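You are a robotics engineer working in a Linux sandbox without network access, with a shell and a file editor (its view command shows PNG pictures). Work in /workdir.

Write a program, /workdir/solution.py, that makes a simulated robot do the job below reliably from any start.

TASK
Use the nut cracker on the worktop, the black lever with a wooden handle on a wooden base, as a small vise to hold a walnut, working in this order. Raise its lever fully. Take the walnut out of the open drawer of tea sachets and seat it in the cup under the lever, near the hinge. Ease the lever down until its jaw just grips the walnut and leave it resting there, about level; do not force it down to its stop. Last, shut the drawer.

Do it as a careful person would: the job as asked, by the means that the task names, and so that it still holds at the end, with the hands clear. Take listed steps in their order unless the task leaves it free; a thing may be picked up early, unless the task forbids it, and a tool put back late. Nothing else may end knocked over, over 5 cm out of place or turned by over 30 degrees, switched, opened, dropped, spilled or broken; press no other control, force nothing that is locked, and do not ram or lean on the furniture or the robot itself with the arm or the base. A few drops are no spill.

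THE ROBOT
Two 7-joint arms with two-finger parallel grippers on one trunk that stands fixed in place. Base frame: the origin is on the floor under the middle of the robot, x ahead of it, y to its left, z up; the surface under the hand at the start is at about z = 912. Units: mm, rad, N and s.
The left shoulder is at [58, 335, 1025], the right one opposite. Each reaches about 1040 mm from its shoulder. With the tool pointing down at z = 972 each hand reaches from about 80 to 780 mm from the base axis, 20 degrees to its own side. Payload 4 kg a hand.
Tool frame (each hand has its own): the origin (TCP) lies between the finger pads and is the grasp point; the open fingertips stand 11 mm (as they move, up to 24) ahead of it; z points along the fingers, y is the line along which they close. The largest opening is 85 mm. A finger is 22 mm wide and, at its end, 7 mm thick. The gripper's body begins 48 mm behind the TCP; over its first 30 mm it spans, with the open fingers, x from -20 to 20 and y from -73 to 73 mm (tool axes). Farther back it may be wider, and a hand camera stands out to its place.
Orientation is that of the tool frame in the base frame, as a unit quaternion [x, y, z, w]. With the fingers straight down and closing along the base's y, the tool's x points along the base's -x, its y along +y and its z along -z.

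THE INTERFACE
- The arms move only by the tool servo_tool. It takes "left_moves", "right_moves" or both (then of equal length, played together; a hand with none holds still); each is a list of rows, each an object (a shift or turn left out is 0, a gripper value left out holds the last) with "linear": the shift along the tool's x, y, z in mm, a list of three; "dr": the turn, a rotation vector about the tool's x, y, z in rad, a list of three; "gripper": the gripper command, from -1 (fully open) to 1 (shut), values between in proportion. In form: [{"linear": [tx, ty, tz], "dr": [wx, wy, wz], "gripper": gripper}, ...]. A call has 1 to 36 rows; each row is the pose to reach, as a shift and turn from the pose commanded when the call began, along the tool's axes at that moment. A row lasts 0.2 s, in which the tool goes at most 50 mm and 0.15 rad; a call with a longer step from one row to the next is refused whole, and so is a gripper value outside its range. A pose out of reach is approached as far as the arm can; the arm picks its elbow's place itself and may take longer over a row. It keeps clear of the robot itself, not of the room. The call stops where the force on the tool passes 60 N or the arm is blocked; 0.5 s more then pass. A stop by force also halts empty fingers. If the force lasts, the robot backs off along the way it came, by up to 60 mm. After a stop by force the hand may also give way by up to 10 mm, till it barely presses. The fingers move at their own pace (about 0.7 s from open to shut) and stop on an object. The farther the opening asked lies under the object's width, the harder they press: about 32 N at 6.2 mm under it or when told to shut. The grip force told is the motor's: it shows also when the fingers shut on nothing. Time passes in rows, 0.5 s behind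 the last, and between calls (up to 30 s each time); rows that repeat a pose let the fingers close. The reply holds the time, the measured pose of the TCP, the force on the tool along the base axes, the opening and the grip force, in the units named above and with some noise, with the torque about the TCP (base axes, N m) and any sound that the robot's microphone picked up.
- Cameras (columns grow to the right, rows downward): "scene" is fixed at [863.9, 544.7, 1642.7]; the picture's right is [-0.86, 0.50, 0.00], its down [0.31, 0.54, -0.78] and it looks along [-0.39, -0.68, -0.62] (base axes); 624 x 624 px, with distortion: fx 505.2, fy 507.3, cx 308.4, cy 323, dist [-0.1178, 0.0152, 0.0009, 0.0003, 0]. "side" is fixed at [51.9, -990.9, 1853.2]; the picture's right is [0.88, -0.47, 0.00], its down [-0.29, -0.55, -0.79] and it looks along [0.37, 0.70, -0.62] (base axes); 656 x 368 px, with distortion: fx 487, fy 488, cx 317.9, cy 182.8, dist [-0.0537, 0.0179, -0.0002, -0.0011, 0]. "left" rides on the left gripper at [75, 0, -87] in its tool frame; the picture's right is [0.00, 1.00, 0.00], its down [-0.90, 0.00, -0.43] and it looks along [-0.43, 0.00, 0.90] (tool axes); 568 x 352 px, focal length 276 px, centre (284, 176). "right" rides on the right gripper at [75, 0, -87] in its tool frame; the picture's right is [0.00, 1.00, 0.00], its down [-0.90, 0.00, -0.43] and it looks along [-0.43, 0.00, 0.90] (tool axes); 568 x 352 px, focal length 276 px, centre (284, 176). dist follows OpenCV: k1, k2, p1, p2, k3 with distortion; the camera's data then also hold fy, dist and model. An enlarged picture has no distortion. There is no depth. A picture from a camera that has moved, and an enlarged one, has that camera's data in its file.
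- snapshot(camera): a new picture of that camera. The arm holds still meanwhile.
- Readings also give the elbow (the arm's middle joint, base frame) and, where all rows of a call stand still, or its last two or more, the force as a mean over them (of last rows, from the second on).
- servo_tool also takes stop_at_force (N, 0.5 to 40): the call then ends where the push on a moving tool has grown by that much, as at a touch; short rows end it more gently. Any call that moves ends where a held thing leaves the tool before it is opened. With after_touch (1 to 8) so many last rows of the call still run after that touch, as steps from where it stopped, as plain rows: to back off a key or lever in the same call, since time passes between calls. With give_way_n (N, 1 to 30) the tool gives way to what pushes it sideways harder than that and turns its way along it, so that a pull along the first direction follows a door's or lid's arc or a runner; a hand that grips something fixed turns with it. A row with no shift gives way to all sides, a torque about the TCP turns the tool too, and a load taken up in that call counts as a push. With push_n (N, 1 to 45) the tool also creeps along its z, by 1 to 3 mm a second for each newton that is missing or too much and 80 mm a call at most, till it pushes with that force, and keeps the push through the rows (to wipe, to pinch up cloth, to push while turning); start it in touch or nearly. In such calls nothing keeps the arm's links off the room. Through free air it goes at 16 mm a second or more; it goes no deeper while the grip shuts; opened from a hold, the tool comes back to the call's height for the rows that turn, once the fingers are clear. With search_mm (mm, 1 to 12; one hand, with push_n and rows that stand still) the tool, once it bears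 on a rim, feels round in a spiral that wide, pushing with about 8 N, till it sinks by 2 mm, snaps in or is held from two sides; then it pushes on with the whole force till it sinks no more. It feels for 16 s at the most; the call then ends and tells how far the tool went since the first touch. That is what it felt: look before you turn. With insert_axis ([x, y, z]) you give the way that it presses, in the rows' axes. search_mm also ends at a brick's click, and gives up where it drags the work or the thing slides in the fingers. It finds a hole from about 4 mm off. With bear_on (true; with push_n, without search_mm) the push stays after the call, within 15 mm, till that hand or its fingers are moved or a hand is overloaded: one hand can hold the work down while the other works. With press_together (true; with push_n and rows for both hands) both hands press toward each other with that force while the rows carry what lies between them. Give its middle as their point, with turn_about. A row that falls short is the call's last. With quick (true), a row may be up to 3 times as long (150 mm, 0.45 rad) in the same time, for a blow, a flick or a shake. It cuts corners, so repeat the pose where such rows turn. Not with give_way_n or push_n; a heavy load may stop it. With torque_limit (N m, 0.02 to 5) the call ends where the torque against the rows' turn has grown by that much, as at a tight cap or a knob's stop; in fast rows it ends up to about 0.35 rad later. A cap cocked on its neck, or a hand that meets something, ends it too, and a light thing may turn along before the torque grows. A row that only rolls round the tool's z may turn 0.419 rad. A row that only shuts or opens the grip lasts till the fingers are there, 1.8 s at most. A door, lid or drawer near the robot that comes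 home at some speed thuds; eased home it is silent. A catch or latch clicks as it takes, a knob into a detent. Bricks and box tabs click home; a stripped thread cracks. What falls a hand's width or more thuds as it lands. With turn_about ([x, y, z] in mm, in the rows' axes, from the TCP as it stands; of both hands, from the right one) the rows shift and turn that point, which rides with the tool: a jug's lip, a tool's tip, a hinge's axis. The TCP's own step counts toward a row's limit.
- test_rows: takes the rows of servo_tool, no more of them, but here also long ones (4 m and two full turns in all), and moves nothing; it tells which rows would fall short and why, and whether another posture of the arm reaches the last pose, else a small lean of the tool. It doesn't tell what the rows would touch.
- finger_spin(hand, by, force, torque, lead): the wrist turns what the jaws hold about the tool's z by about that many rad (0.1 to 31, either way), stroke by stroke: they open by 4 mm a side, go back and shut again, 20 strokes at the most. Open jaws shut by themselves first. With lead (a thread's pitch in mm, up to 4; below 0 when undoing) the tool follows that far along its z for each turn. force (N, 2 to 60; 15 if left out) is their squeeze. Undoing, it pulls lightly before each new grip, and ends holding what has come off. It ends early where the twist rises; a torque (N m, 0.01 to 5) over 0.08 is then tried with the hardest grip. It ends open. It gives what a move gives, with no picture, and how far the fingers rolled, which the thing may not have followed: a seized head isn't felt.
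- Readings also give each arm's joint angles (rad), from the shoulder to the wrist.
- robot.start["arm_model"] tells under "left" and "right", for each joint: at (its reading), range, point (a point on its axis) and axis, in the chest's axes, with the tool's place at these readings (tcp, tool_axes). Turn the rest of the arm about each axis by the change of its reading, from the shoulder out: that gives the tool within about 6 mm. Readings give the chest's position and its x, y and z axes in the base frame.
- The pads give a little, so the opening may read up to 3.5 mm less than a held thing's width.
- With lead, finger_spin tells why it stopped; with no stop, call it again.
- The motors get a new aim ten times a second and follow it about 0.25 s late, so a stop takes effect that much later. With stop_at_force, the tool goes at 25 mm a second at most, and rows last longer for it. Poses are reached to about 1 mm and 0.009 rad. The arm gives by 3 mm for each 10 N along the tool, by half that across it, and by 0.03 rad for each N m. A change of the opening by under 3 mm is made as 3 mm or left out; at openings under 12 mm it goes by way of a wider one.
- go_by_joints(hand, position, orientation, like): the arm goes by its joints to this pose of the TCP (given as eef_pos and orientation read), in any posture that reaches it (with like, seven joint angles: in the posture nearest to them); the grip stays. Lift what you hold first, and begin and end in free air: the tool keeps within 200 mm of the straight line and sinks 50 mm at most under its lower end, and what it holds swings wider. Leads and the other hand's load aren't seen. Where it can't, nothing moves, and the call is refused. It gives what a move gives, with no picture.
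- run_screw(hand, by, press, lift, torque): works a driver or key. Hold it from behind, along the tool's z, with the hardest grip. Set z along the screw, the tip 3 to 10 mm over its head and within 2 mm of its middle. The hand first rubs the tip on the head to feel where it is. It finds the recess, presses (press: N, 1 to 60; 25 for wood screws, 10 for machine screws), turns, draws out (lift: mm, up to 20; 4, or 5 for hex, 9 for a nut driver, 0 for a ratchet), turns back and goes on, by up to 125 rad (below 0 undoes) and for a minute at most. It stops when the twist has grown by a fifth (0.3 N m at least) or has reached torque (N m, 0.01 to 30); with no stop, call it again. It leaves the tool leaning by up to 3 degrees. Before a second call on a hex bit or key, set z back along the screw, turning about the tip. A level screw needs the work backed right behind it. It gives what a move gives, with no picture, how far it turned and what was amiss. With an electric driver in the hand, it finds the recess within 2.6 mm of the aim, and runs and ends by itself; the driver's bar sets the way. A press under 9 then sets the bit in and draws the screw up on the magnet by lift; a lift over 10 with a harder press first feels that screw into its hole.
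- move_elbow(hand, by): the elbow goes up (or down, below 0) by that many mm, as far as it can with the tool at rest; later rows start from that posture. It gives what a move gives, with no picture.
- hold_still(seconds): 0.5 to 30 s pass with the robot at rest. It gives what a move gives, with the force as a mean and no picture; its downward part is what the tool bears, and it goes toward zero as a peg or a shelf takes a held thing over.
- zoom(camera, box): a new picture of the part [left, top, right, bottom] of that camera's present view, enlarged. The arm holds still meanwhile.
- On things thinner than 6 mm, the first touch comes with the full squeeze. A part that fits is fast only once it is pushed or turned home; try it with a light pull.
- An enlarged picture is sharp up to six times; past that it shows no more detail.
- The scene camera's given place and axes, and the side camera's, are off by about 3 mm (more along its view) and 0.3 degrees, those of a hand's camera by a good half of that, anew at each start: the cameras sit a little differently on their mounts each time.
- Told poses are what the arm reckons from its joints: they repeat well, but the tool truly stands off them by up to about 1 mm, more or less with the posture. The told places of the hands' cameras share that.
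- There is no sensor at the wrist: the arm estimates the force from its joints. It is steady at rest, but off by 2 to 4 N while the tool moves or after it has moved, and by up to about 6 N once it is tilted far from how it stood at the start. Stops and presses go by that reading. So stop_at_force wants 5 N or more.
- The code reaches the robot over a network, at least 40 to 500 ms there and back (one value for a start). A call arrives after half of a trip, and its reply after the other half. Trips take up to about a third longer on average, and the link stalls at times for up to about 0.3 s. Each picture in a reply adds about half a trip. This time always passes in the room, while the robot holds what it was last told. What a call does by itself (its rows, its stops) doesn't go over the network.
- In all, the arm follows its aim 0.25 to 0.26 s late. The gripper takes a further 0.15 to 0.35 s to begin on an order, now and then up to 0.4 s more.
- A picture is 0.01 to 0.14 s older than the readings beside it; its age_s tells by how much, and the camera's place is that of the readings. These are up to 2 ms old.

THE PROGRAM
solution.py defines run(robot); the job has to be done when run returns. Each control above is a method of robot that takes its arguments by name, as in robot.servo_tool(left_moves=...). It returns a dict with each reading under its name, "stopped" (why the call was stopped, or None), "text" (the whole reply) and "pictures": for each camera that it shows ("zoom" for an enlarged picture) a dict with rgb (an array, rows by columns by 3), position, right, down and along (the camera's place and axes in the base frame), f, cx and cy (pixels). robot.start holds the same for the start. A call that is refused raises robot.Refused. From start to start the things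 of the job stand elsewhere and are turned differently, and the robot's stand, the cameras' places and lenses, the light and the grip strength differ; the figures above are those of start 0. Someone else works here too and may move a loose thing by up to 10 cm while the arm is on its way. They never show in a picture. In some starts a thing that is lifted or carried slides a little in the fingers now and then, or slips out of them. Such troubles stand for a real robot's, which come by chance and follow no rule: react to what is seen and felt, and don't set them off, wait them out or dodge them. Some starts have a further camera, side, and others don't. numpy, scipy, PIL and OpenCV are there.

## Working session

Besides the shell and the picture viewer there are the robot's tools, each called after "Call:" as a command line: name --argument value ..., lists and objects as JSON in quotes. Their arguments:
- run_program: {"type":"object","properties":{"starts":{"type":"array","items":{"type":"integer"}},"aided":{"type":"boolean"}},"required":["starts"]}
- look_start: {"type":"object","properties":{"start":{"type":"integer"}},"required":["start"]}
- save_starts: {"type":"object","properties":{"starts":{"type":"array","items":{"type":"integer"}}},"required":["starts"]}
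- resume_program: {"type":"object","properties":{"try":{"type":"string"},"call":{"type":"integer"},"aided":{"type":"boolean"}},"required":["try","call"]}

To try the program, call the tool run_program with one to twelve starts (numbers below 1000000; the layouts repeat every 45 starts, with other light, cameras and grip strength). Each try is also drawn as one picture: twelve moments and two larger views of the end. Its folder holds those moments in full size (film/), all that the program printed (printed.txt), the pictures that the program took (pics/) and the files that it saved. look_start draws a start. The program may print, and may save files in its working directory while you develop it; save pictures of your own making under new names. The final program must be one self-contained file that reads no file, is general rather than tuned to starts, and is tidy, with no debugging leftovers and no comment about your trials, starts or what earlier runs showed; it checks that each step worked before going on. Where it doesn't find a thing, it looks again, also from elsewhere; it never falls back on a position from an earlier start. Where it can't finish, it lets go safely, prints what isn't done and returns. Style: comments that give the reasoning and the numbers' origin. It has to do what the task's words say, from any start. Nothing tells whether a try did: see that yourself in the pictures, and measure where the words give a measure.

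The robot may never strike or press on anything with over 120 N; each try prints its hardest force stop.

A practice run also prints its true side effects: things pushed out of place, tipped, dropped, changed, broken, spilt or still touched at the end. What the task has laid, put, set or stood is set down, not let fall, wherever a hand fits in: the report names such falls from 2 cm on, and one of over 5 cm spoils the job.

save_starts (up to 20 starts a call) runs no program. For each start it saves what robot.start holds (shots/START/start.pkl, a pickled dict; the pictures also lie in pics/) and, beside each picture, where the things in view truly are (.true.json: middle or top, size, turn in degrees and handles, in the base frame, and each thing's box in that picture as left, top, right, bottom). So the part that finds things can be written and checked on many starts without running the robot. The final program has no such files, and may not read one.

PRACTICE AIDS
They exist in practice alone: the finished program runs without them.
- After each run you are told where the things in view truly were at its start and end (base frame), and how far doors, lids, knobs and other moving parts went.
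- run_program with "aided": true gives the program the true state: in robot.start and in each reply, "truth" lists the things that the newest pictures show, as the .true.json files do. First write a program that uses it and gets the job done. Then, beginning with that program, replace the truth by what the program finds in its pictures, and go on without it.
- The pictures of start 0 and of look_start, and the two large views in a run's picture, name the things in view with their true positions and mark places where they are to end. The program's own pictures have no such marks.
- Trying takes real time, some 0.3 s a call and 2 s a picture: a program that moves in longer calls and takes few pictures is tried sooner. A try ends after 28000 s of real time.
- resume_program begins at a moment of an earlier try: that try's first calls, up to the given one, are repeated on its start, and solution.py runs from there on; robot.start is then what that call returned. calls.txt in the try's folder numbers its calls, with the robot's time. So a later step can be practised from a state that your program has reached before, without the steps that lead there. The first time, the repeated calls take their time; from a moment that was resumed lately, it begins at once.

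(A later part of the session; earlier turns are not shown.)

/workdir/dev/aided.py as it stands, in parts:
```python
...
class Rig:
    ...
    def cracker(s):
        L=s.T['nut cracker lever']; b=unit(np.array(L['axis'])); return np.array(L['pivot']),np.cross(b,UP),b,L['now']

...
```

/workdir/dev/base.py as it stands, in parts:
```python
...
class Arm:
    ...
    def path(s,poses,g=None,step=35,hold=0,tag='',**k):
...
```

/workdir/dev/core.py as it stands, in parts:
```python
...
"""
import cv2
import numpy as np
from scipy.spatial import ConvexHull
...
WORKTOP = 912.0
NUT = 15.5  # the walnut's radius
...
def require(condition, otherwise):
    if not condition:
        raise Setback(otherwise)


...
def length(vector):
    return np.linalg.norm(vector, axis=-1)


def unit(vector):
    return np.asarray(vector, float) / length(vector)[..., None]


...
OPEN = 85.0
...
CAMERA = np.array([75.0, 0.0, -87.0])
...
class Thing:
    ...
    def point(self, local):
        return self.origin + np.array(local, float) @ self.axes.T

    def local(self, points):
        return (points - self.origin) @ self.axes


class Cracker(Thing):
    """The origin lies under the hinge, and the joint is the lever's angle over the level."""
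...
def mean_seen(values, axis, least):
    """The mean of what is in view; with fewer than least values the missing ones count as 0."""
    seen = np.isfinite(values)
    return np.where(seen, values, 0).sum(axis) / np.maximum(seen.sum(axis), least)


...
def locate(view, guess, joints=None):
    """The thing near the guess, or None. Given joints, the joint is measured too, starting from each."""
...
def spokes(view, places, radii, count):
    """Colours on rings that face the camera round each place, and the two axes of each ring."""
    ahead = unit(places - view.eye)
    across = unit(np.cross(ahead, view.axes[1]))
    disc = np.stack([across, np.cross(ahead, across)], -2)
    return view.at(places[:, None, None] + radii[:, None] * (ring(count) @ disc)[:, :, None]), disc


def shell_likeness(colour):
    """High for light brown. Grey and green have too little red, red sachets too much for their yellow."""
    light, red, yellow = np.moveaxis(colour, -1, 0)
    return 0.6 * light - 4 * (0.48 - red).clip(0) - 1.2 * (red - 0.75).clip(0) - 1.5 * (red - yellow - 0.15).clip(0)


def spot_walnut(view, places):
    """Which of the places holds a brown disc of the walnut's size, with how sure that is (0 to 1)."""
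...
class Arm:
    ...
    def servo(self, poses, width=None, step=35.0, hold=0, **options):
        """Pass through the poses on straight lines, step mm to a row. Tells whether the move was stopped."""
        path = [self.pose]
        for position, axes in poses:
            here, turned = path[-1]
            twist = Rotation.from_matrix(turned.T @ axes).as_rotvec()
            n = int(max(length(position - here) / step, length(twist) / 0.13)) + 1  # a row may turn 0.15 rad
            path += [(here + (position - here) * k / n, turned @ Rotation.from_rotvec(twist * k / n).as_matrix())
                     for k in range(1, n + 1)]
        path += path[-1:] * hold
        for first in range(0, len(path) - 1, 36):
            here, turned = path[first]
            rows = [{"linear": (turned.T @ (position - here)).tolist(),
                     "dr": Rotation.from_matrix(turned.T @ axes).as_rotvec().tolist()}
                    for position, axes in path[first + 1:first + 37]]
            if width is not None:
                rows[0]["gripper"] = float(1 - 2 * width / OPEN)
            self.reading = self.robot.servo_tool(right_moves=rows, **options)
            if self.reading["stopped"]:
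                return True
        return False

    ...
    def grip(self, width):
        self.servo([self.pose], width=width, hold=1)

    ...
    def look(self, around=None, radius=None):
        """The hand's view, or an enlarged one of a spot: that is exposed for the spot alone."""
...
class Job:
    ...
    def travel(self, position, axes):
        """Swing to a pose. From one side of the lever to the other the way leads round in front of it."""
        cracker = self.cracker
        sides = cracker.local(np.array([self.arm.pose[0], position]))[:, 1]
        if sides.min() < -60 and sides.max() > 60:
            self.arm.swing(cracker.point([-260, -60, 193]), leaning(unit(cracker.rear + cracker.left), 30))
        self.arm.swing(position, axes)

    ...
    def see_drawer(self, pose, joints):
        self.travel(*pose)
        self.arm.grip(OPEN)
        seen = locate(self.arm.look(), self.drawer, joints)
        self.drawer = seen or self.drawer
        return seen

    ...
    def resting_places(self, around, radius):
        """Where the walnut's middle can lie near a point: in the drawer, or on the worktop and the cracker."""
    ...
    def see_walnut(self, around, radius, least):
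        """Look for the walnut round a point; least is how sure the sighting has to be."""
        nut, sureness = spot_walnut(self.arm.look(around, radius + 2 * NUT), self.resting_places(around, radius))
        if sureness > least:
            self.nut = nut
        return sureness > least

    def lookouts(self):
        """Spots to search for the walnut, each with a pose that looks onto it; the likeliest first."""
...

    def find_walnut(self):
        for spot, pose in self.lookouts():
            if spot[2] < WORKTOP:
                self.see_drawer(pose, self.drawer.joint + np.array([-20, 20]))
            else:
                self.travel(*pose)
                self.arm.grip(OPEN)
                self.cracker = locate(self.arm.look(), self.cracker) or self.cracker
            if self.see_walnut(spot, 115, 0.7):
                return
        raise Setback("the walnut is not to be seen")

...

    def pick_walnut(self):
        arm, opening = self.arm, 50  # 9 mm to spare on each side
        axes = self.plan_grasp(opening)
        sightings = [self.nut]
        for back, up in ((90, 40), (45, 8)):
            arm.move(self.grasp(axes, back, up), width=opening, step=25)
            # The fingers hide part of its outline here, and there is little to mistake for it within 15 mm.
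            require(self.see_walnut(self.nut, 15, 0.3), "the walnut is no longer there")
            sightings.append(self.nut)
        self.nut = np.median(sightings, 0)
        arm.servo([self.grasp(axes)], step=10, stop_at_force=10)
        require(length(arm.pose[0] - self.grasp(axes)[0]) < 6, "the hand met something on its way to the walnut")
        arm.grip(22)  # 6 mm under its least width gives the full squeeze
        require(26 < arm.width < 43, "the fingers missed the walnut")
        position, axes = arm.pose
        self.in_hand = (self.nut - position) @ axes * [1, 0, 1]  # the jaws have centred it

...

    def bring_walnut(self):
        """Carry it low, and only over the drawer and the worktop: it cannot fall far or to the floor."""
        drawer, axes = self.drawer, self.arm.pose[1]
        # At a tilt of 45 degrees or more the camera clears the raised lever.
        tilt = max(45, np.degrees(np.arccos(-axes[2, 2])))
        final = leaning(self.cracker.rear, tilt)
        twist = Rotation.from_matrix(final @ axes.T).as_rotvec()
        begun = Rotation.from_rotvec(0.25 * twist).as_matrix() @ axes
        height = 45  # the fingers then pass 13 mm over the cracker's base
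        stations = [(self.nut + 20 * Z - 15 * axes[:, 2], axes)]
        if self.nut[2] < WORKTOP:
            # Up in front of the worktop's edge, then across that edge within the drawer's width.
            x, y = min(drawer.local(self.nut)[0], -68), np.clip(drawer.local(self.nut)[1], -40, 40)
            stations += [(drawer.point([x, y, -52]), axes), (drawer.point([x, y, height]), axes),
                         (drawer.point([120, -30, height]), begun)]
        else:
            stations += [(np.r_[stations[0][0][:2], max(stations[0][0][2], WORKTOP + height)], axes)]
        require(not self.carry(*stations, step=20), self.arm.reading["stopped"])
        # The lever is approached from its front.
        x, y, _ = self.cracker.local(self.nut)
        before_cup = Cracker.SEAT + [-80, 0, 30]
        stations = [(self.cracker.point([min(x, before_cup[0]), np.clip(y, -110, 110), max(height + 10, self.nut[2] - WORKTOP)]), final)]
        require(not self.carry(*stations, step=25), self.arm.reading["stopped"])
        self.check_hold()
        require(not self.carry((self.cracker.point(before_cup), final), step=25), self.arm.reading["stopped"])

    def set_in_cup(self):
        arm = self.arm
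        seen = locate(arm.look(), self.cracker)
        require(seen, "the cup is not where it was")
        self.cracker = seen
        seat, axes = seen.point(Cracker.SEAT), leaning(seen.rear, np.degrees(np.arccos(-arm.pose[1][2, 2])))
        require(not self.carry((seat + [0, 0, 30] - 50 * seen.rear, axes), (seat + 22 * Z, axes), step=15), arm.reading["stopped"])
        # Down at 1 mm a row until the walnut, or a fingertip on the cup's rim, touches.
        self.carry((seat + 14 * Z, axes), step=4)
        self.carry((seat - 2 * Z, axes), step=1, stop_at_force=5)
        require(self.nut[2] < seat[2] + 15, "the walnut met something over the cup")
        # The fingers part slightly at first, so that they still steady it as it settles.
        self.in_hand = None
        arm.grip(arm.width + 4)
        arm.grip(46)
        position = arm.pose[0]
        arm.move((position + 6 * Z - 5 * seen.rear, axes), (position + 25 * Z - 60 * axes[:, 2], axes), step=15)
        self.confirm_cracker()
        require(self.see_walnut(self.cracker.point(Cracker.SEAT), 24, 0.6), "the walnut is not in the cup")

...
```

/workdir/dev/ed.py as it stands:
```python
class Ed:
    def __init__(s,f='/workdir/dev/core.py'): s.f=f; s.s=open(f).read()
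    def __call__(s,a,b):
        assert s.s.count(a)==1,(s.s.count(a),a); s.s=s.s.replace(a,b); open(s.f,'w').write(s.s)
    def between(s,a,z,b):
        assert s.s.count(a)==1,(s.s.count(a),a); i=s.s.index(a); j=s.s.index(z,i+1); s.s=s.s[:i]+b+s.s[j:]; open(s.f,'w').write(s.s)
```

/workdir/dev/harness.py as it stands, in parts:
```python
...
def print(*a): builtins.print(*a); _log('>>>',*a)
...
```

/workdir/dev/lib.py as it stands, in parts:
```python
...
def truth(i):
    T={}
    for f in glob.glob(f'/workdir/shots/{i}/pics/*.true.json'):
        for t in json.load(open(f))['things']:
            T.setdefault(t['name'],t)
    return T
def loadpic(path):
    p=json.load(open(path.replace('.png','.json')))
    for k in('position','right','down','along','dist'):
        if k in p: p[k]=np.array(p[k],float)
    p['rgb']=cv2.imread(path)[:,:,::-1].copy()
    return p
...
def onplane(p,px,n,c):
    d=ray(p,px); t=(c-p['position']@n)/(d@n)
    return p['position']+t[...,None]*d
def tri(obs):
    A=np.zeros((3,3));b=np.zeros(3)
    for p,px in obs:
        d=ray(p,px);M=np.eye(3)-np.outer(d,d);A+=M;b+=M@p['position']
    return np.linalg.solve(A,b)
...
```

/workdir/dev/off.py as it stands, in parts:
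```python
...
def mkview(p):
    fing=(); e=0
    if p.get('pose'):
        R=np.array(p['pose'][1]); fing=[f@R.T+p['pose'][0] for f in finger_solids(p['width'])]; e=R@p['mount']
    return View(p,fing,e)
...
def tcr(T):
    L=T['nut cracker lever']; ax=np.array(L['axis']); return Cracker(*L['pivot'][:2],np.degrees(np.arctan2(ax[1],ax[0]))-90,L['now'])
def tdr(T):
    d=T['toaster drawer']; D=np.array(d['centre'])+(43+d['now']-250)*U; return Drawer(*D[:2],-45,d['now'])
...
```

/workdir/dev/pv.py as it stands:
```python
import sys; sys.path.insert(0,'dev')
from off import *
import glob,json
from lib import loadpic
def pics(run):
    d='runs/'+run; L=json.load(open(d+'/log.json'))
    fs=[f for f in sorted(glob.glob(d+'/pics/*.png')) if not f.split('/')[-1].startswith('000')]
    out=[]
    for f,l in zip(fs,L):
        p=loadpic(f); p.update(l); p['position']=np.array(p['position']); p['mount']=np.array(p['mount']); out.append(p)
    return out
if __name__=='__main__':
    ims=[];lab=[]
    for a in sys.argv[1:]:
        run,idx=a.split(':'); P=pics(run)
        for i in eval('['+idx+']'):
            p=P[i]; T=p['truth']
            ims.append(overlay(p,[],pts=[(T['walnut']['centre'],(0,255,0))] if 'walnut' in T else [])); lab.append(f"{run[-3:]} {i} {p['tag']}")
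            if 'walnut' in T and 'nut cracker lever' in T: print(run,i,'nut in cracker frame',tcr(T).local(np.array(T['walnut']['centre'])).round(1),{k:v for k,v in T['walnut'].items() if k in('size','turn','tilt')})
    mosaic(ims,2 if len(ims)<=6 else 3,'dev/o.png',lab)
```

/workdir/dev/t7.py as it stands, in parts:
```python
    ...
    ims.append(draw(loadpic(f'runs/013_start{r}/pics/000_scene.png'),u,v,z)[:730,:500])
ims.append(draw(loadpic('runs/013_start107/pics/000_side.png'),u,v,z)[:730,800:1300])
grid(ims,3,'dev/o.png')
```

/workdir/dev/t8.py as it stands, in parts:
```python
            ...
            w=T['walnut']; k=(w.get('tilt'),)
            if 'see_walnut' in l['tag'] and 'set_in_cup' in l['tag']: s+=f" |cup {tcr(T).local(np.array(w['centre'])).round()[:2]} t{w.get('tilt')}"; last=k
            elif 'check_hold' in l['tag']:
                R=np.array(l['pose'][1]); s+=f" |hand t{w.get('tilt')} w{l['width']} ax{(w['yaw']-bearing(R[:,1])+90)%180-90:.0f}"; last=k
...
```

```bash
cd /workdir; cat > dev/tw2.py <<'E'
import sys; sys.path.insert(0,'dev')
from pv import *
import pickle,os
def cases():
    out=[]
    for d in sorted(glob.glob('runs/01[1-9]*')+glob.glob('runs/0[2-9]*')):
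        if not os.path.exists(d+'/log.json'): continue
        P=pics(d[5:])
        for i,p in enumerate(P):
            if ('see_walnut' in p['tag'] or 'check_hold' in p['tag']) and 'walnut' in p['truth']:
                p['id']=f"{d[5:8]}_{d.split('start')[1]}:{i}"; p['kind']=p['tag'].replace('see_walnut','').replace('bring_walnut','').strip('.'); out.append(p)
    return out
class J(Job):
    def __init__(s,T): s.cracker=tcr(T) if 'nut cracker lever' in T else None; s.drawer=tdr(T)
def places(p,rng):
    T=p['truth']; j=J(T); n=np.array(T['walnut']['centre'])
    if p['kind']=='find_walnut': return j.resting_places(j.drawer.point([-78,0,-145]) if n[2]<900 else n+[*rng.uniform(-40,40,2),0],115)
    if p['kind']=='pick_walnut': return j.resting_places(n+rng.uniform(-2,2,3),15)
    if p['kind']=='set_in_cup': return j.resting_places(j.cracker.point(Cracker.SEAT),24)
    pos,ax=map(np.array,p['pose']); ih=np.array([-5.5,0,17]); across=unit(np.cross(ih-CAMERA,Y))
    return pos+(ih+np.arange(-12,12.1)[:,None]*across)@ax.T
if __name__=='__main__':
    CS=cases(); rng=np.random.default_rng(0)
    for kind in('find_walnut','pick_walnut','check_hold','set_in_cup'):
        R=[]
        for p in CS:
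            if p['kind']!=kind: continue
            v=mkview(p); n=np.array(p['truth']['walnut']['centre']); pl=places(p,rng)
            if kind!='check_hold' and length((pl-n)[:,:2]).min()>6: continue
            f,s=spot_walnut(v,pl); far=pl[length((pl-n)[:,:2])>22]
            s2=spot_walnut(v,far)[1] if len(far) else 0
            c,_=spokes(v,n[None],NUT+np.array([-11.5,-7.5,-4.5]),24); c=c.reshape(-1,3)
            R.append((s,s2,length((f-n)[:2]),p['id'],np.nanpercentile(c,[10,50,90],axis=0).T.round(2).tolist()))
        print(kind,len(R),'sure pct',np.percentile([r[0] for r in R],[0,10,50]).round(2),'false',np.percentile([r[1] for r in R],[50,90,100]).round(2),'err',np.percentile([r[2] for r in R],[50,90,100]).round(1))
        for r in sorted(R,key=lambda r:r[0]-r[1])[:int(sys.argv[1])]: print('   %.2f %.2f %.1f'%r[:3],r[3],[[round(x,2) for x in y] for y in r[4]])
E
python3 dev/tw2.py 5
```

```text
find_walnut 48 sure pct [0.72 0.87 0.97] false [0.59 0.73 0.98] err [1.6 2.5 3.2]
   0.72 0.70 1.2 013_104:14 [[4.54, 4.72, 4.96], [0.2, 0.33, 0.37], [0.3, 0.43, 0.47]]
   1.00 0.98 0.8 011_103:22 [[4.09, 4.51, 4.76], [0.33, 0.39, 0.43], [0.45, 0.5, 0.55]]
   1.00 0.94 0.8 011_103:26 [[4.13, 4.52, 4.76], [0.34, 0.38, 0.43], [0.46, 0.49, 0.55]]
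   1.00 0.94 1.0 011_103:14 [[4.04, 4.39, 4.63], [0.36, 0.4, 0.43], [0.47, 0.5, 0.54]]
   1.00 0.94 1.0 011_103:18 [[3.98, 4.44, 4.66], [0.36, 0.4, 0.43], [0.46, 0.5, 0.56]]
pick_walnut 90 sure pct [0.41 0.65 0.92] false [-0.08  0.    0.  ] err [1.5 3.  6.1]
   0.44 0.00 1.5 011_95:24 [[2.95, 3.41, 3.76], [0.56, 0.62, 0.75], [0.69, 0.78, 0.88]]
   0.48 -0.02 2.1 011_95:16 [[2.79, 3.29, 3.67], [0.56, 0.65, 0.77], [0.63, 0.78, 0.89]]
   0.46 -0.07 2.0 011_94:12 [[2.76, 3.11, 3.53], [0.67, 0.75, 0.89], [0.6, 0.86, 1.11]]
   0.54 0.00 2.3 011_95:8 [[2.76, 3.3, 3.86], [0.57, 0.66, 0.79], [0.63, 0.81, 0.91]]
   0.41 -0.15 2.3 011_95:12 [[2.79, 3.37, 3.72], [0.58, 0.64, 0.82], [0.54, 0.81, 0.88]]
check_hold 29 sure pct [-0.29  0.34  0.73] false [0. 0. 0.] err [ 2.4  5.5 13.5]
   -0.29 0.00 9.9 011_92:17 [[3.09, 3.85, 4.08], [0.46, 0.51, 0.63], [0.5, 0.58, 0.67]]
   -0.06 0.00 13.5 011_96:25 [[3.02, 4.3, 4.72], [0.3, 0.35, 0.52], [0.39, 0.44, 0.64]]
   0.02 0.00 7.2 011_96:17 [[3.78, 4.46, 4.73], [0.29, 0.34, 0.43], [0.36, 0.44, 0.55]]
   0.42 0.00 1.9 013_116:9 [[3.54, 4.63, 4.94], [0.23, 0.29, 0.39], [0.25, 0.31, 0.43]]
   0.43 0.00 4.5 011_92:9 [[2.33, 3.36, 3.64], [0.41, 0.54, 0.65], [0.28, 0.67, 0.79]]
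set_in_cup 29 sure pct [0.69 0.81 0.98] false [0.57 0.75 0.82] err [ 2.2  9.4 39.6]
   0.69 0.69 39.6 013_104:12 [[4.63, 4.85, 5.01], [0.2, 0.29, 0.38], [0.31, 0.4, 0.46]]
   0.69 0.69 34.8 013_105:12 [[4.35, 4.96, 5.1], [0.23, 0.3, 0.49], [0.33, 0.43, 0.67]]
   0.81 0.81 33.4 013_116:12 [[4.43, 4.95, 5.2], [0.12, 0.23, 0.37], [0.21, 0.32, 0.49]]
   0.81 0.69 0.5 013_108:12 [[4.59, 4.82, 5.02], [0.25, 0.33, 0.44], [0.36, 0.45, 0.57]]
   0.85 0.71 3.4 011_93:12 [[3.64, 4.69, 5.09], [0.23, 0.42, 0.6], [0.38, 0.47, 0.83]]
```

```bash
cd /workdir; cat > dev/tw3.py <<'E'
import sys; sys.path.insert(0,'dev')
from tw2 import *
CS=cases(); S=[]
W=np.full((3,500,500,3),255,np.uint8); W2=W.copy()
def put(c,col,k):
    c=c[np.isfinite(c).all(1)]; g=3.5-0.56*c[:,0]
    for l,r,y,gg in np.c_[c,g]:
        cv2.circle(W[k],(int((l-1.6)*125),int(450-r*300)),1,col,-1)
        cv2.circle(W2[k],(int(100+r/gg*400),int(400-y/gg*300)),1,col,-1)
for which in(0,1):
  for p in CS:
    v=mkview(p); n=np.array(p['truth']['walnut']['centre']); k=0 if n[2]<900 else 1 if p['kind']=='check_hold' else 2
    if which: c,_=spokes(v,n[None],NUT+np.array([-11.5,-7.5,-4.5]),8); put(c.reshape(-1,3),(255,0,0),k)
    else: c,_=spokes(v,n[None],NUT+np.array([6,12,20]),12); put(c.reshape(-1,3),(0,0,255),k)
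for k in range(3):
    for t in np.arange(0,1.01,.2):
        cv2.line(W2[k],(int(100+t*400),0),(int(100+t*400),500),(0,160,0)); cv2.line(W2[k],(0,int(400-t*300)),(500,int(400-t*300)),(0,160,0)); cv2.line(W[k],(0,int(450-t*300)),(500,int(450-t*300)),(0,160,0))
    for l in(2,3,4,5): cv2.line(W[k],(int((l-1.6)*125),0),(int((l-1.6)*125),500),(0,160,0))
mosaic(list(W)+list(W2),3,'dev/o.png')
E
python3 dev/tw3.py
```

```text
(no output)
```

View /workdir/dev/o.png

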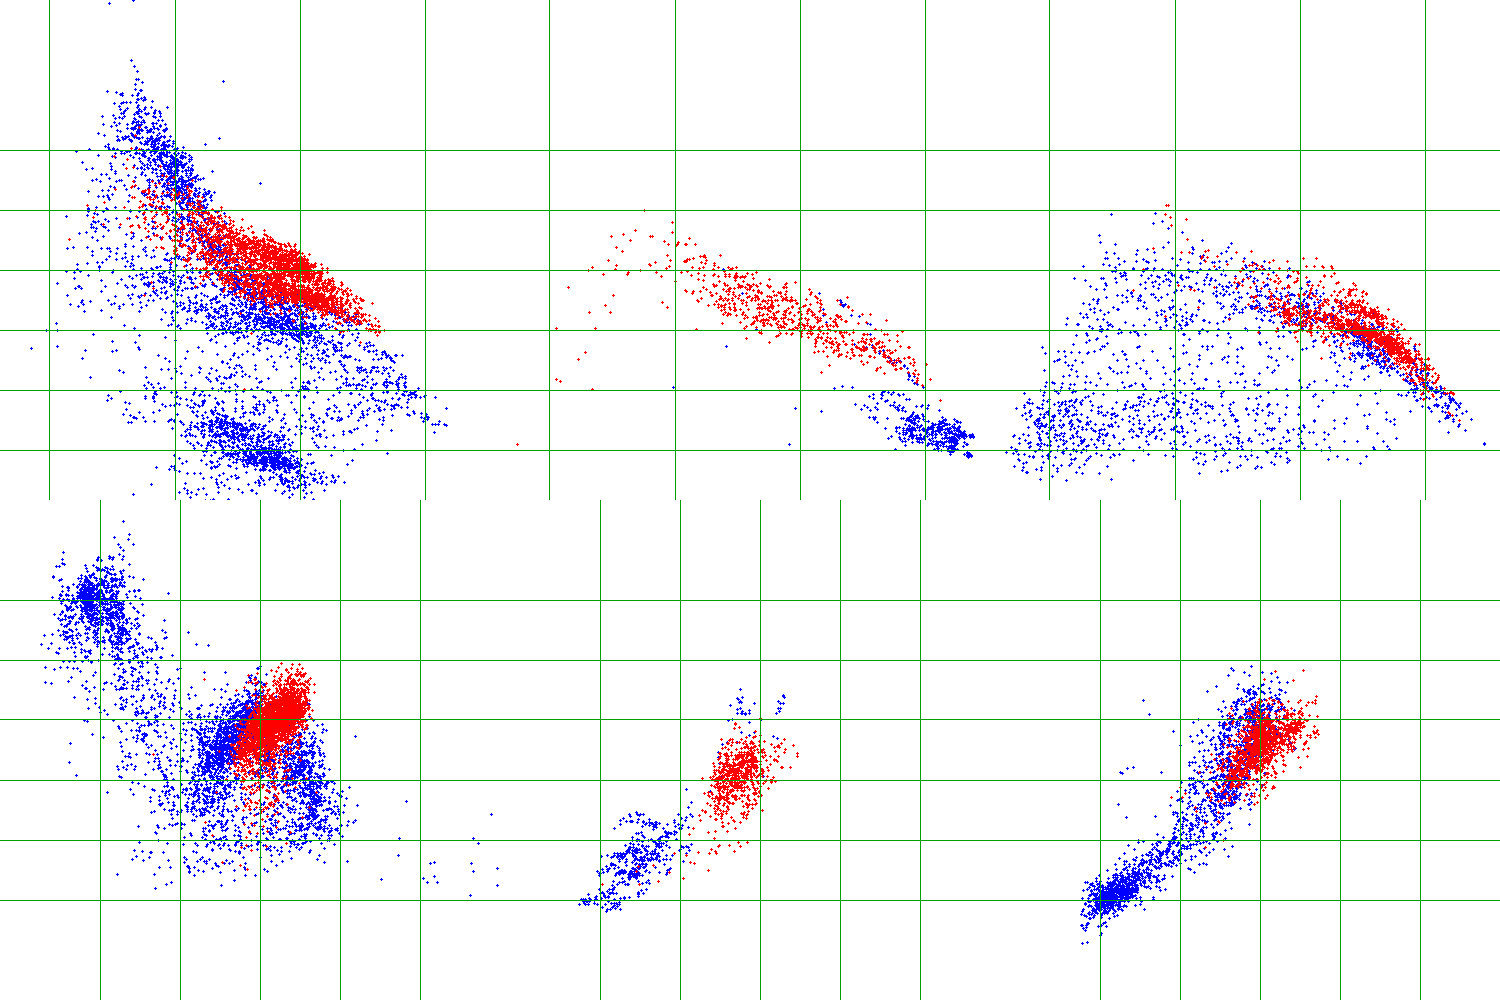

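```bash
cd /workdir; python3 - <<'E'
import sys; sys.path.insert(0,'dev')
from ed import Ed
rep=Ed()
rep.between('def shell_likeness(colour):','    place = places[score.argmax()]','''def shell_likeness(colour):
    """Gives a measure that is high for light brown, and whether the colour is brown at all."""
    light, red, yellow = np.moveaxis(colour, -1, 0)
    # The cameras pale what is bright: at grey level 150 (light 5) half of the colour is left.
    red, yellow = np.array([red, yellow]) / np.clip(2.7 - 0.43 * light, 0.4, 1)
    # Grey and green have too little red, red sachets too much for their yellow.
    like = 0.6 * light - 4 * (0.48 - red).clip(0) - 1.2 * (red - 0.75).clip(0) - 1.5 * (red - yellow - 0.15).clip(0)
    return like, np.where(np.isfinite(red), (red > 0.3) & (yellow > 0.25) & (red - yellow < 0.4), np.nan)


def spot_walnut(view, places):
    """Which of the places holds a brown disc of the walnut's size, with how sure that is (0 to 1)."""
    if not len(places):
        return None, 0.0
    like, brown = shell_likeness(spokes(view, places, NUT + np.array([-11.5, -7.5, -4.5, 3, 5.5]), 24)[0])
    # Five sixths of the inside have to be more like shell than the outside is, on all sides.
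    inside = np.sort(like[..., :3].reshape(len(places), -1))[:, 12, None]
    edges = np.tanh((inside - like[..., 3:].mean(-1)) / 0.2)
    # A strip of wood has the same colour, but it lacks the edge on two opposite sides.
    strip = np.nan_to_num(1 - np.maximum(edges[:, :12], edges[:, 12:])).clip(0, 1).mean(1)
    score = (mean_seen(edges, 1, 14) - 1.5 * strip) * mean_seen(brown[..., :3], (1, 2), 54) ** 2
''')
rep("    like = shell_likeness(colours[0])\n","    like = shell_likeness(colours[0])[0]\n")
E
sed -i 's/far=pl\[length((pl-n)\[:,:2\])>22\]/far=pl[length(np.cross(pl-n,unit(n-v.eye)))>22]/' dev/tw2.py; python3 dev/tw2.py 4
```

```text
find_walnut 48 sure pct [0.71 0.82 0.96] false [0.47 0.68 0.93] err [1.6 2.4 3.1]
   1.00 0.93 0.9 011_103:22 [[4.09, 4.51, 4.76], [0.33, 0.39, 0.43], [0.45, 0.5, 0.55]]
   1.00 0.91 1.3 011_103:18 [[3.98, 4.44, 4.66], [0.36, 0.4, 0.43], [0.46, 0.5, 0.56]]
   1.00 0.89 1.1 011_103:26 [[4.13, 4.52, 4.76], [0.34, 0.38, 0.43], [0.46, 0.49, 0.55]]
   1.00 0.89 1.2 011_103:14 [[4.04, 4.39, 4.63], [0.36, 0.4, 0.43], [0.47, 0.5, 0.54]]
pick_walnut 90 sure pct [0.27 0.58 0.88] false [-0.17  0.    0.  ] err [1.6 3.1 6.1]
   0.35 0.00 2.0 011_94:12 [[2.76, 3.11, 3.53], [0.67, 0.75, 0.89], [0.6, 0.86, 1.11]]
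   0.36 0.00 1.6 011_95:24 [[2.95, 3.41, 3.76], [0.56, 0.62, 0.75], [0.69, 0.78, 0.88]]
   0.39 0.00 2.1 011_95:16 [[2.79, 3.29, 3.67], [0.56, 0.65, 0.77], [0.63, 0.78, 0.89]]
   0.39 0.00 2.3 011_95:8 [[2.76, 3.3, 3.86], [0.57, 0.66, 0.79], [0.63, 0.81, 0.91]]
check_hold 29 sure pct [-0.97 -0.1   0.69] false [0. 0. 0.] err [ 3.6 10.4 17.1]
   -0.97 0.00 13.0 011_96:17 [[3.78, 4.46, 4.73], [0.29, 0.34, 0.43], [0.36, 0.44, 0.55]]
   -0.68 0.00 9.7 011_92:17 [[3.09, 3.85, 4.08], [0.46, 0.51, 0.63], [0.5, 0.58, 0.67]]
   -0.14 0.00 17.1 011_92:9 [[2.33, 3.36, 3.64], [0.41, 0.54, 0.65], [0.28, 0.67, 0.79]]
   -0.09 0.00 13.4 011_96:25 [[3.02, 4.3, 4.72], [0.3, 0.35, 0.52], [0.39, 0.44, 0.64]]
set_in_cup 29 sure pct [0.92 0.95 1.  ] false [0.49 0.65 0.8 ] err [1.6 2.9 3.5]
   0.92 0.80 1.6 013_116:12 [[4.43, 4.95, 5.2], [0.12, 0.23, 0.37], [0.21, 0.32, 0.49]]
   1.00 0.71 1.5 012_103:12 [[3.85, 4.4, 4.66], [0.35, 0.4, 0.47], [0.46, 0.5, 0.59]]
   1.00 0.70 3.5 011_101:12 [[4.14, 4.62, 4.86], [0.33, 0.39, 0.45], [0.36, 0.43, 0.53]]
   0.95 0.60 0.9 013_104:12 [[4.63, 4.85, 5.01], [0.2, 0.29, 0.38], [0.31, 0.4, 0.46]]
```

```bash
cd /workdir; sed -i 's/like = 0.6 \* light - 4 \* (0.48 - red)/like = 0.6 * light.clip(0, 4.4) - 4 * (0.48 - red)/' dev/core.py; python3 dev/tw2.py 6 | cut -c1-40,200-; python3 dev/tw2.py 0;  python3 dev/pv.py 011_start103:22 011_start92:9 011_start94:12 011_start95:24 013_start109:6 013_start113:9
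```

```text
find_walnut 48 sure pct [0.72 0.84 0.95]
   1.00 0.93 0.8 011_103:22 [[4.09, 4.51
   1.00 0.91 1.2 011_103:18 [[3.98, 4.44
   1.00 0.89 1.1 011_103:26 [[4.13, 4.52
   1.00 0.89 1.2 011_103:14 [[4.04, 4.39
   0.80 0.62 2.3 013_111:6 [[3.56, 3.94,
   1.00 0.71 1.7 011_92:14 [[3.83, 4.52,
pick_walnut 90 sure pct [0.3  0.59 0.89]
   0.35 0.00 2.0 011_94:12 [[2.76, 3.11,
   0.38 0.00 1.6 011_95:24 [[2.95, 3.41,
   0.39 0.00 2.1 011_95:16 [[2.79, 3.29,
   0.39 0.00 2.3 011_95:8 [[2.76, 3.3, 3
   0.60 0.00 1.1 011_102:8 [[3.01, 3.78,
   0.30 -0.38 2.3 011_95:12 [[2.79, 3.37
check_hold 29 sure pct [-0.89  0.28  0.7
   -0.89 0.00 11.9 011_96:17 [[3.78, 4.4
   -0.68 0.00 9.7 011_92:17 [[3.09, 3.85
   0.02 0.00 13.3 011_96:25 [[3.02, 4.3,
   0.34 0.00 4.6 011_92:9 [[2.33, 3.36, 
   0.50 0.00 1.8 013_113:9 [[2.28, 3.16,
   0.64 0.00 5.4 011_100:9 [[3.21, 3.5, 
set_in_cup 29 sure pct [0.91 0.96 1.  ] 
   0.92 0.80 1.5 013_116:12 [[4.43, 4.95
   1.00 0.71 1.5 012_103:12 [[3.85, 4.4,
   1.00 0.70 3.5 011_101:12 [[4.14, 4.62
   0.91 0.60 0.3 013_104:12 [[4.63, 4.85
   1.00 0.65 3.0 011_100:12 [[3.86, 4.44
   1.00 0.63 3.1 011_93:12 [[3.64, 4.69,
find_walnut 48 sure pct [0.72 0.84 0.95] false [0.48 0.69 0.93] err [1.6 2.5 3.2]
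pick_walnut 90 sure pct [0.3  0.59 0.89] false [-0.17  0.    0.  ] err [1.6 3.1 6.1]
check_hold 29 sure pct [-0.89  0.28  0.76] false [0. 0. 0.] err [ 2.3  6.3 13.3]
set_in_cup 29 sure pct [0.91 0.96 1.  ] false [0.5  0.66 0.8 ] err [1.6 3.  3.5]
011_start103 22 nut in cracker frame [-52.3   1.8  40. ] {'size': [36.0, 31.0, 31.0], 'tilt': 37}
011_start92 9 nut in cracker frame [-160.4  110.    55. ] {'size': [36.0, 31.0, 31.0], 'tilt': 5}
011_start94 12 nut in cracker frame [-296.3  467.4 -146. ] {'size': [36.0, 31.0, 31.0], 'tilt': 0}
011_start95 24 nut in cracker frame [-401.7  485.8 -146. ] {'size': [36.0, 31.0, 31.0], 'tilt': 0}
013_start109 6 nut in cracker frame [-327.4  294.9 -146. ] {'size': [36.0, 31.0, 31.0], 'tilt': 0}
013_start113 9 nut in cracker frame [-163.3  112.9   55. ] {'size': [36.0, 31.0, 31.0], 'tilt': 0}
```

View /workdir/dev/o.png

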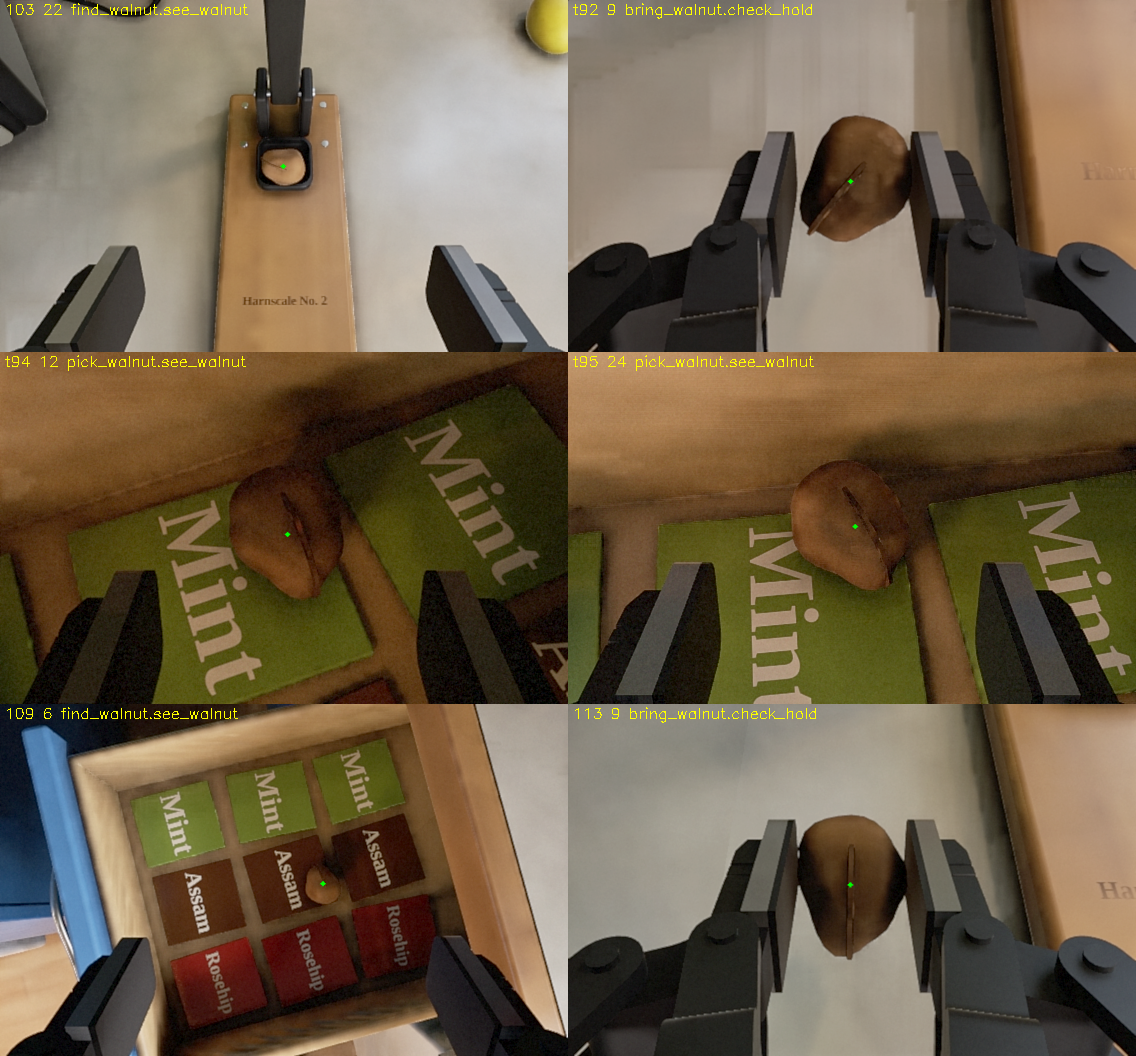

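```bash
cd /workdir; python3 - <<'E'
import sys; sys.path.insert(0,'dev')
from ed import Ed
rep=Ed()
rep('''            # The fingers hide part of its outline here, and there is little to mistake for it within 15 mm.
            require(self.see_walnut(self.nut, 15, 0.3), "the walnut is no longer there")
            sightings.append(self.nut)
''','''            # The fingers hide part of its outline here, and there is little to mistake for it within 15 mm.
            if self.see_walnut(self.nut, 15, 0.25):
                sightings.append(self.nut)
        require(len(sightings) > 1, "the walnut is no longer there")
''')
rep('''        for spot, pose in self.lookouts():
            if spot[2] < WORKTOP:
                self.see_drawer(pose, self.drawer.joint + np.array([-20, 20]))
            else:
                self.travel(*pose)
                self.arm.grip(OPEN)
                self.cracker = locate(self.arm.look(), self.cracker) or self.cracker
            if self.see_walnut(spot, 115, 0.7):
                return
''','''        # A doubtful sighting is taken only when no lookout has given a clear one.
        for least, (spot, pose) in itertools.product((0.7, 0.45), self.lookouts()):
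            if spot[2] < WORKTOP:
                self.see_drawer(pose, self.drawer.joint + np.array([-20, 20]))
            else:
                self.travel(*pose)
                self.arm.grip(OPEN)
                self.cracker = locate(self.arm.look(), self.cracker) or self.cracker
            if self.see_walnut(spot, 115, least):
                return
''')
rep('import cv2\nimport numpy','import itertools\n\nimport cv2\nimport numpy')
rep('float(1 - 2 * width / OPEN)','float(1 - 2 * min(width, OPEN) / OPEN)')
rep('''        # The fingers part slightly at first, so that they still steady it as it settles.
        self.in_hand = None
        arm.grip(arm.width + 4)
        arm.grip(46)
''','''        # Let go at once, it could tip over with a swing and roll on into a corner. So the fingers part in
        # their smallest steps, and steady it while it settles.
        self.in_hand = None
        for width in arm.width + 3.3 * np.arange(1, 5):
            arm.grip(width)
''')
from lib import *
from off import tdr
d=tdr(truth(17))
a=loadpic('runs/013_start107/pics/000_scene.png'); b=loadpic('runs/013_start107/pics/000_side.png')
for n,p,px,z in [('toaster fl',b,(428,176),912),('toaster fr',b,(456,199),912),('toaster rear r',b,(538,174),912),('micro fr',b,(422,146),912),('micro fl',b,(338,82),912),('tall cab foot',b,(217,328),0),('tall cab foot2',b,(156,322),0),('tall/worktop',b,(330,50),912),('tap',a,(153,208),912)]:
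    print(n,d.local(onplane(p,px,Z,z)).round())
print('micro top',d.local(tri([(a,(42,377)),(b,(443,58))])).round())
print('tall edge',d.local(onplane(a,(455,623),U,444+20.)).round(),[d.local(onplane(a,(455,623),V,596+y)).round() for y in(200,250,300)],[d.local(onplane(a,(623,250),V,596+y)).round() for y in(200,250,300)])
import json
L=json.load(open('runs/013_start105/log.json'))
for n,t in L[-1]['truth'].items():
    if 'button' not in n and 'sachet' not in n: print(n,d.local(np.array(t.get('centre',t.get('top')))).round(),t.get('size'),t.get('yaw'))
E
```

```text
toaster fl [301. -84.   0.]
toaster fr [ 357. -168.    0.]
toaster rear r [580. -56.   0.]
micro fr [299.  47.  -0.]
micro fl [ 60. 402.   0.]
tall cab foot [-385.   59. -912.]
tall cab foot2 [-637.   68. -912.]
tall/worktop [ 21. 656.   0.]
tap [  542. -1055.     0.]
micro top [309.  28. 260.]
tall edge [  20.  683. 1229.] [array([-297.,  200.,  -33.]), array([-264.,  250.,   98.]), array([-231.,  300.,  228.])] [array([-293.,  200.,  582.]), array([-261.,  250.,  608.]), array([-229.,  300.,  635.])]
nut cracker lever [ 143. -477.   62.] None None
walnut [ 236. -479.   39.] [36.0, 31.0, 31.0] -33.0
nut cracker cup [ 234. -477.   23.] [40.0, 40.0] -135.0
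toaster drawer [ 207.    1. -141.] None None
nut cracker [ 164. -477.   38.] [100.0, 295.0, 76.0] -135.0
plate easel [ 458. -325.  434.] [108.0, 136.0, 150.0] -165.0
lemon [ 401. -747.   23.] [52.0, 72.0, 52.0] -133.0
browning dial [ 319. -127.   42.] None None
painted plate [ 444. -316.  462.] [216.0, 205.0, 24.0] -165.0
cereal bowl [401. -91. 419.] [154.0, 146.0, 79.0] -135.0
small pull-out board [255.   1. -54.] None None
microwave seven key [256.  88.  96.] None None
microwave stop key [256.  88.  51.] None None
microwave four key [256.  88. 118.] None None
microwave start key [279.  52.  51.] None None
toaster cupboard door [  30.    1. -503.] None None
microwave zero key [267.  70.  73.] None None
microwave eight key [267.  70.  96.] None None
microwave nine key [279.  52.  96.] None None
microwave five key [267.  70. 118.] None None
microwave six key [279.  52. 118.] None None
microwave two key [267.  70. 141.] None None
microwave three key [279.  52. 141.] None None
toaster lever [407. -77. 117.] None None
pull-out pantry [-499.  293. -106.] None None
```

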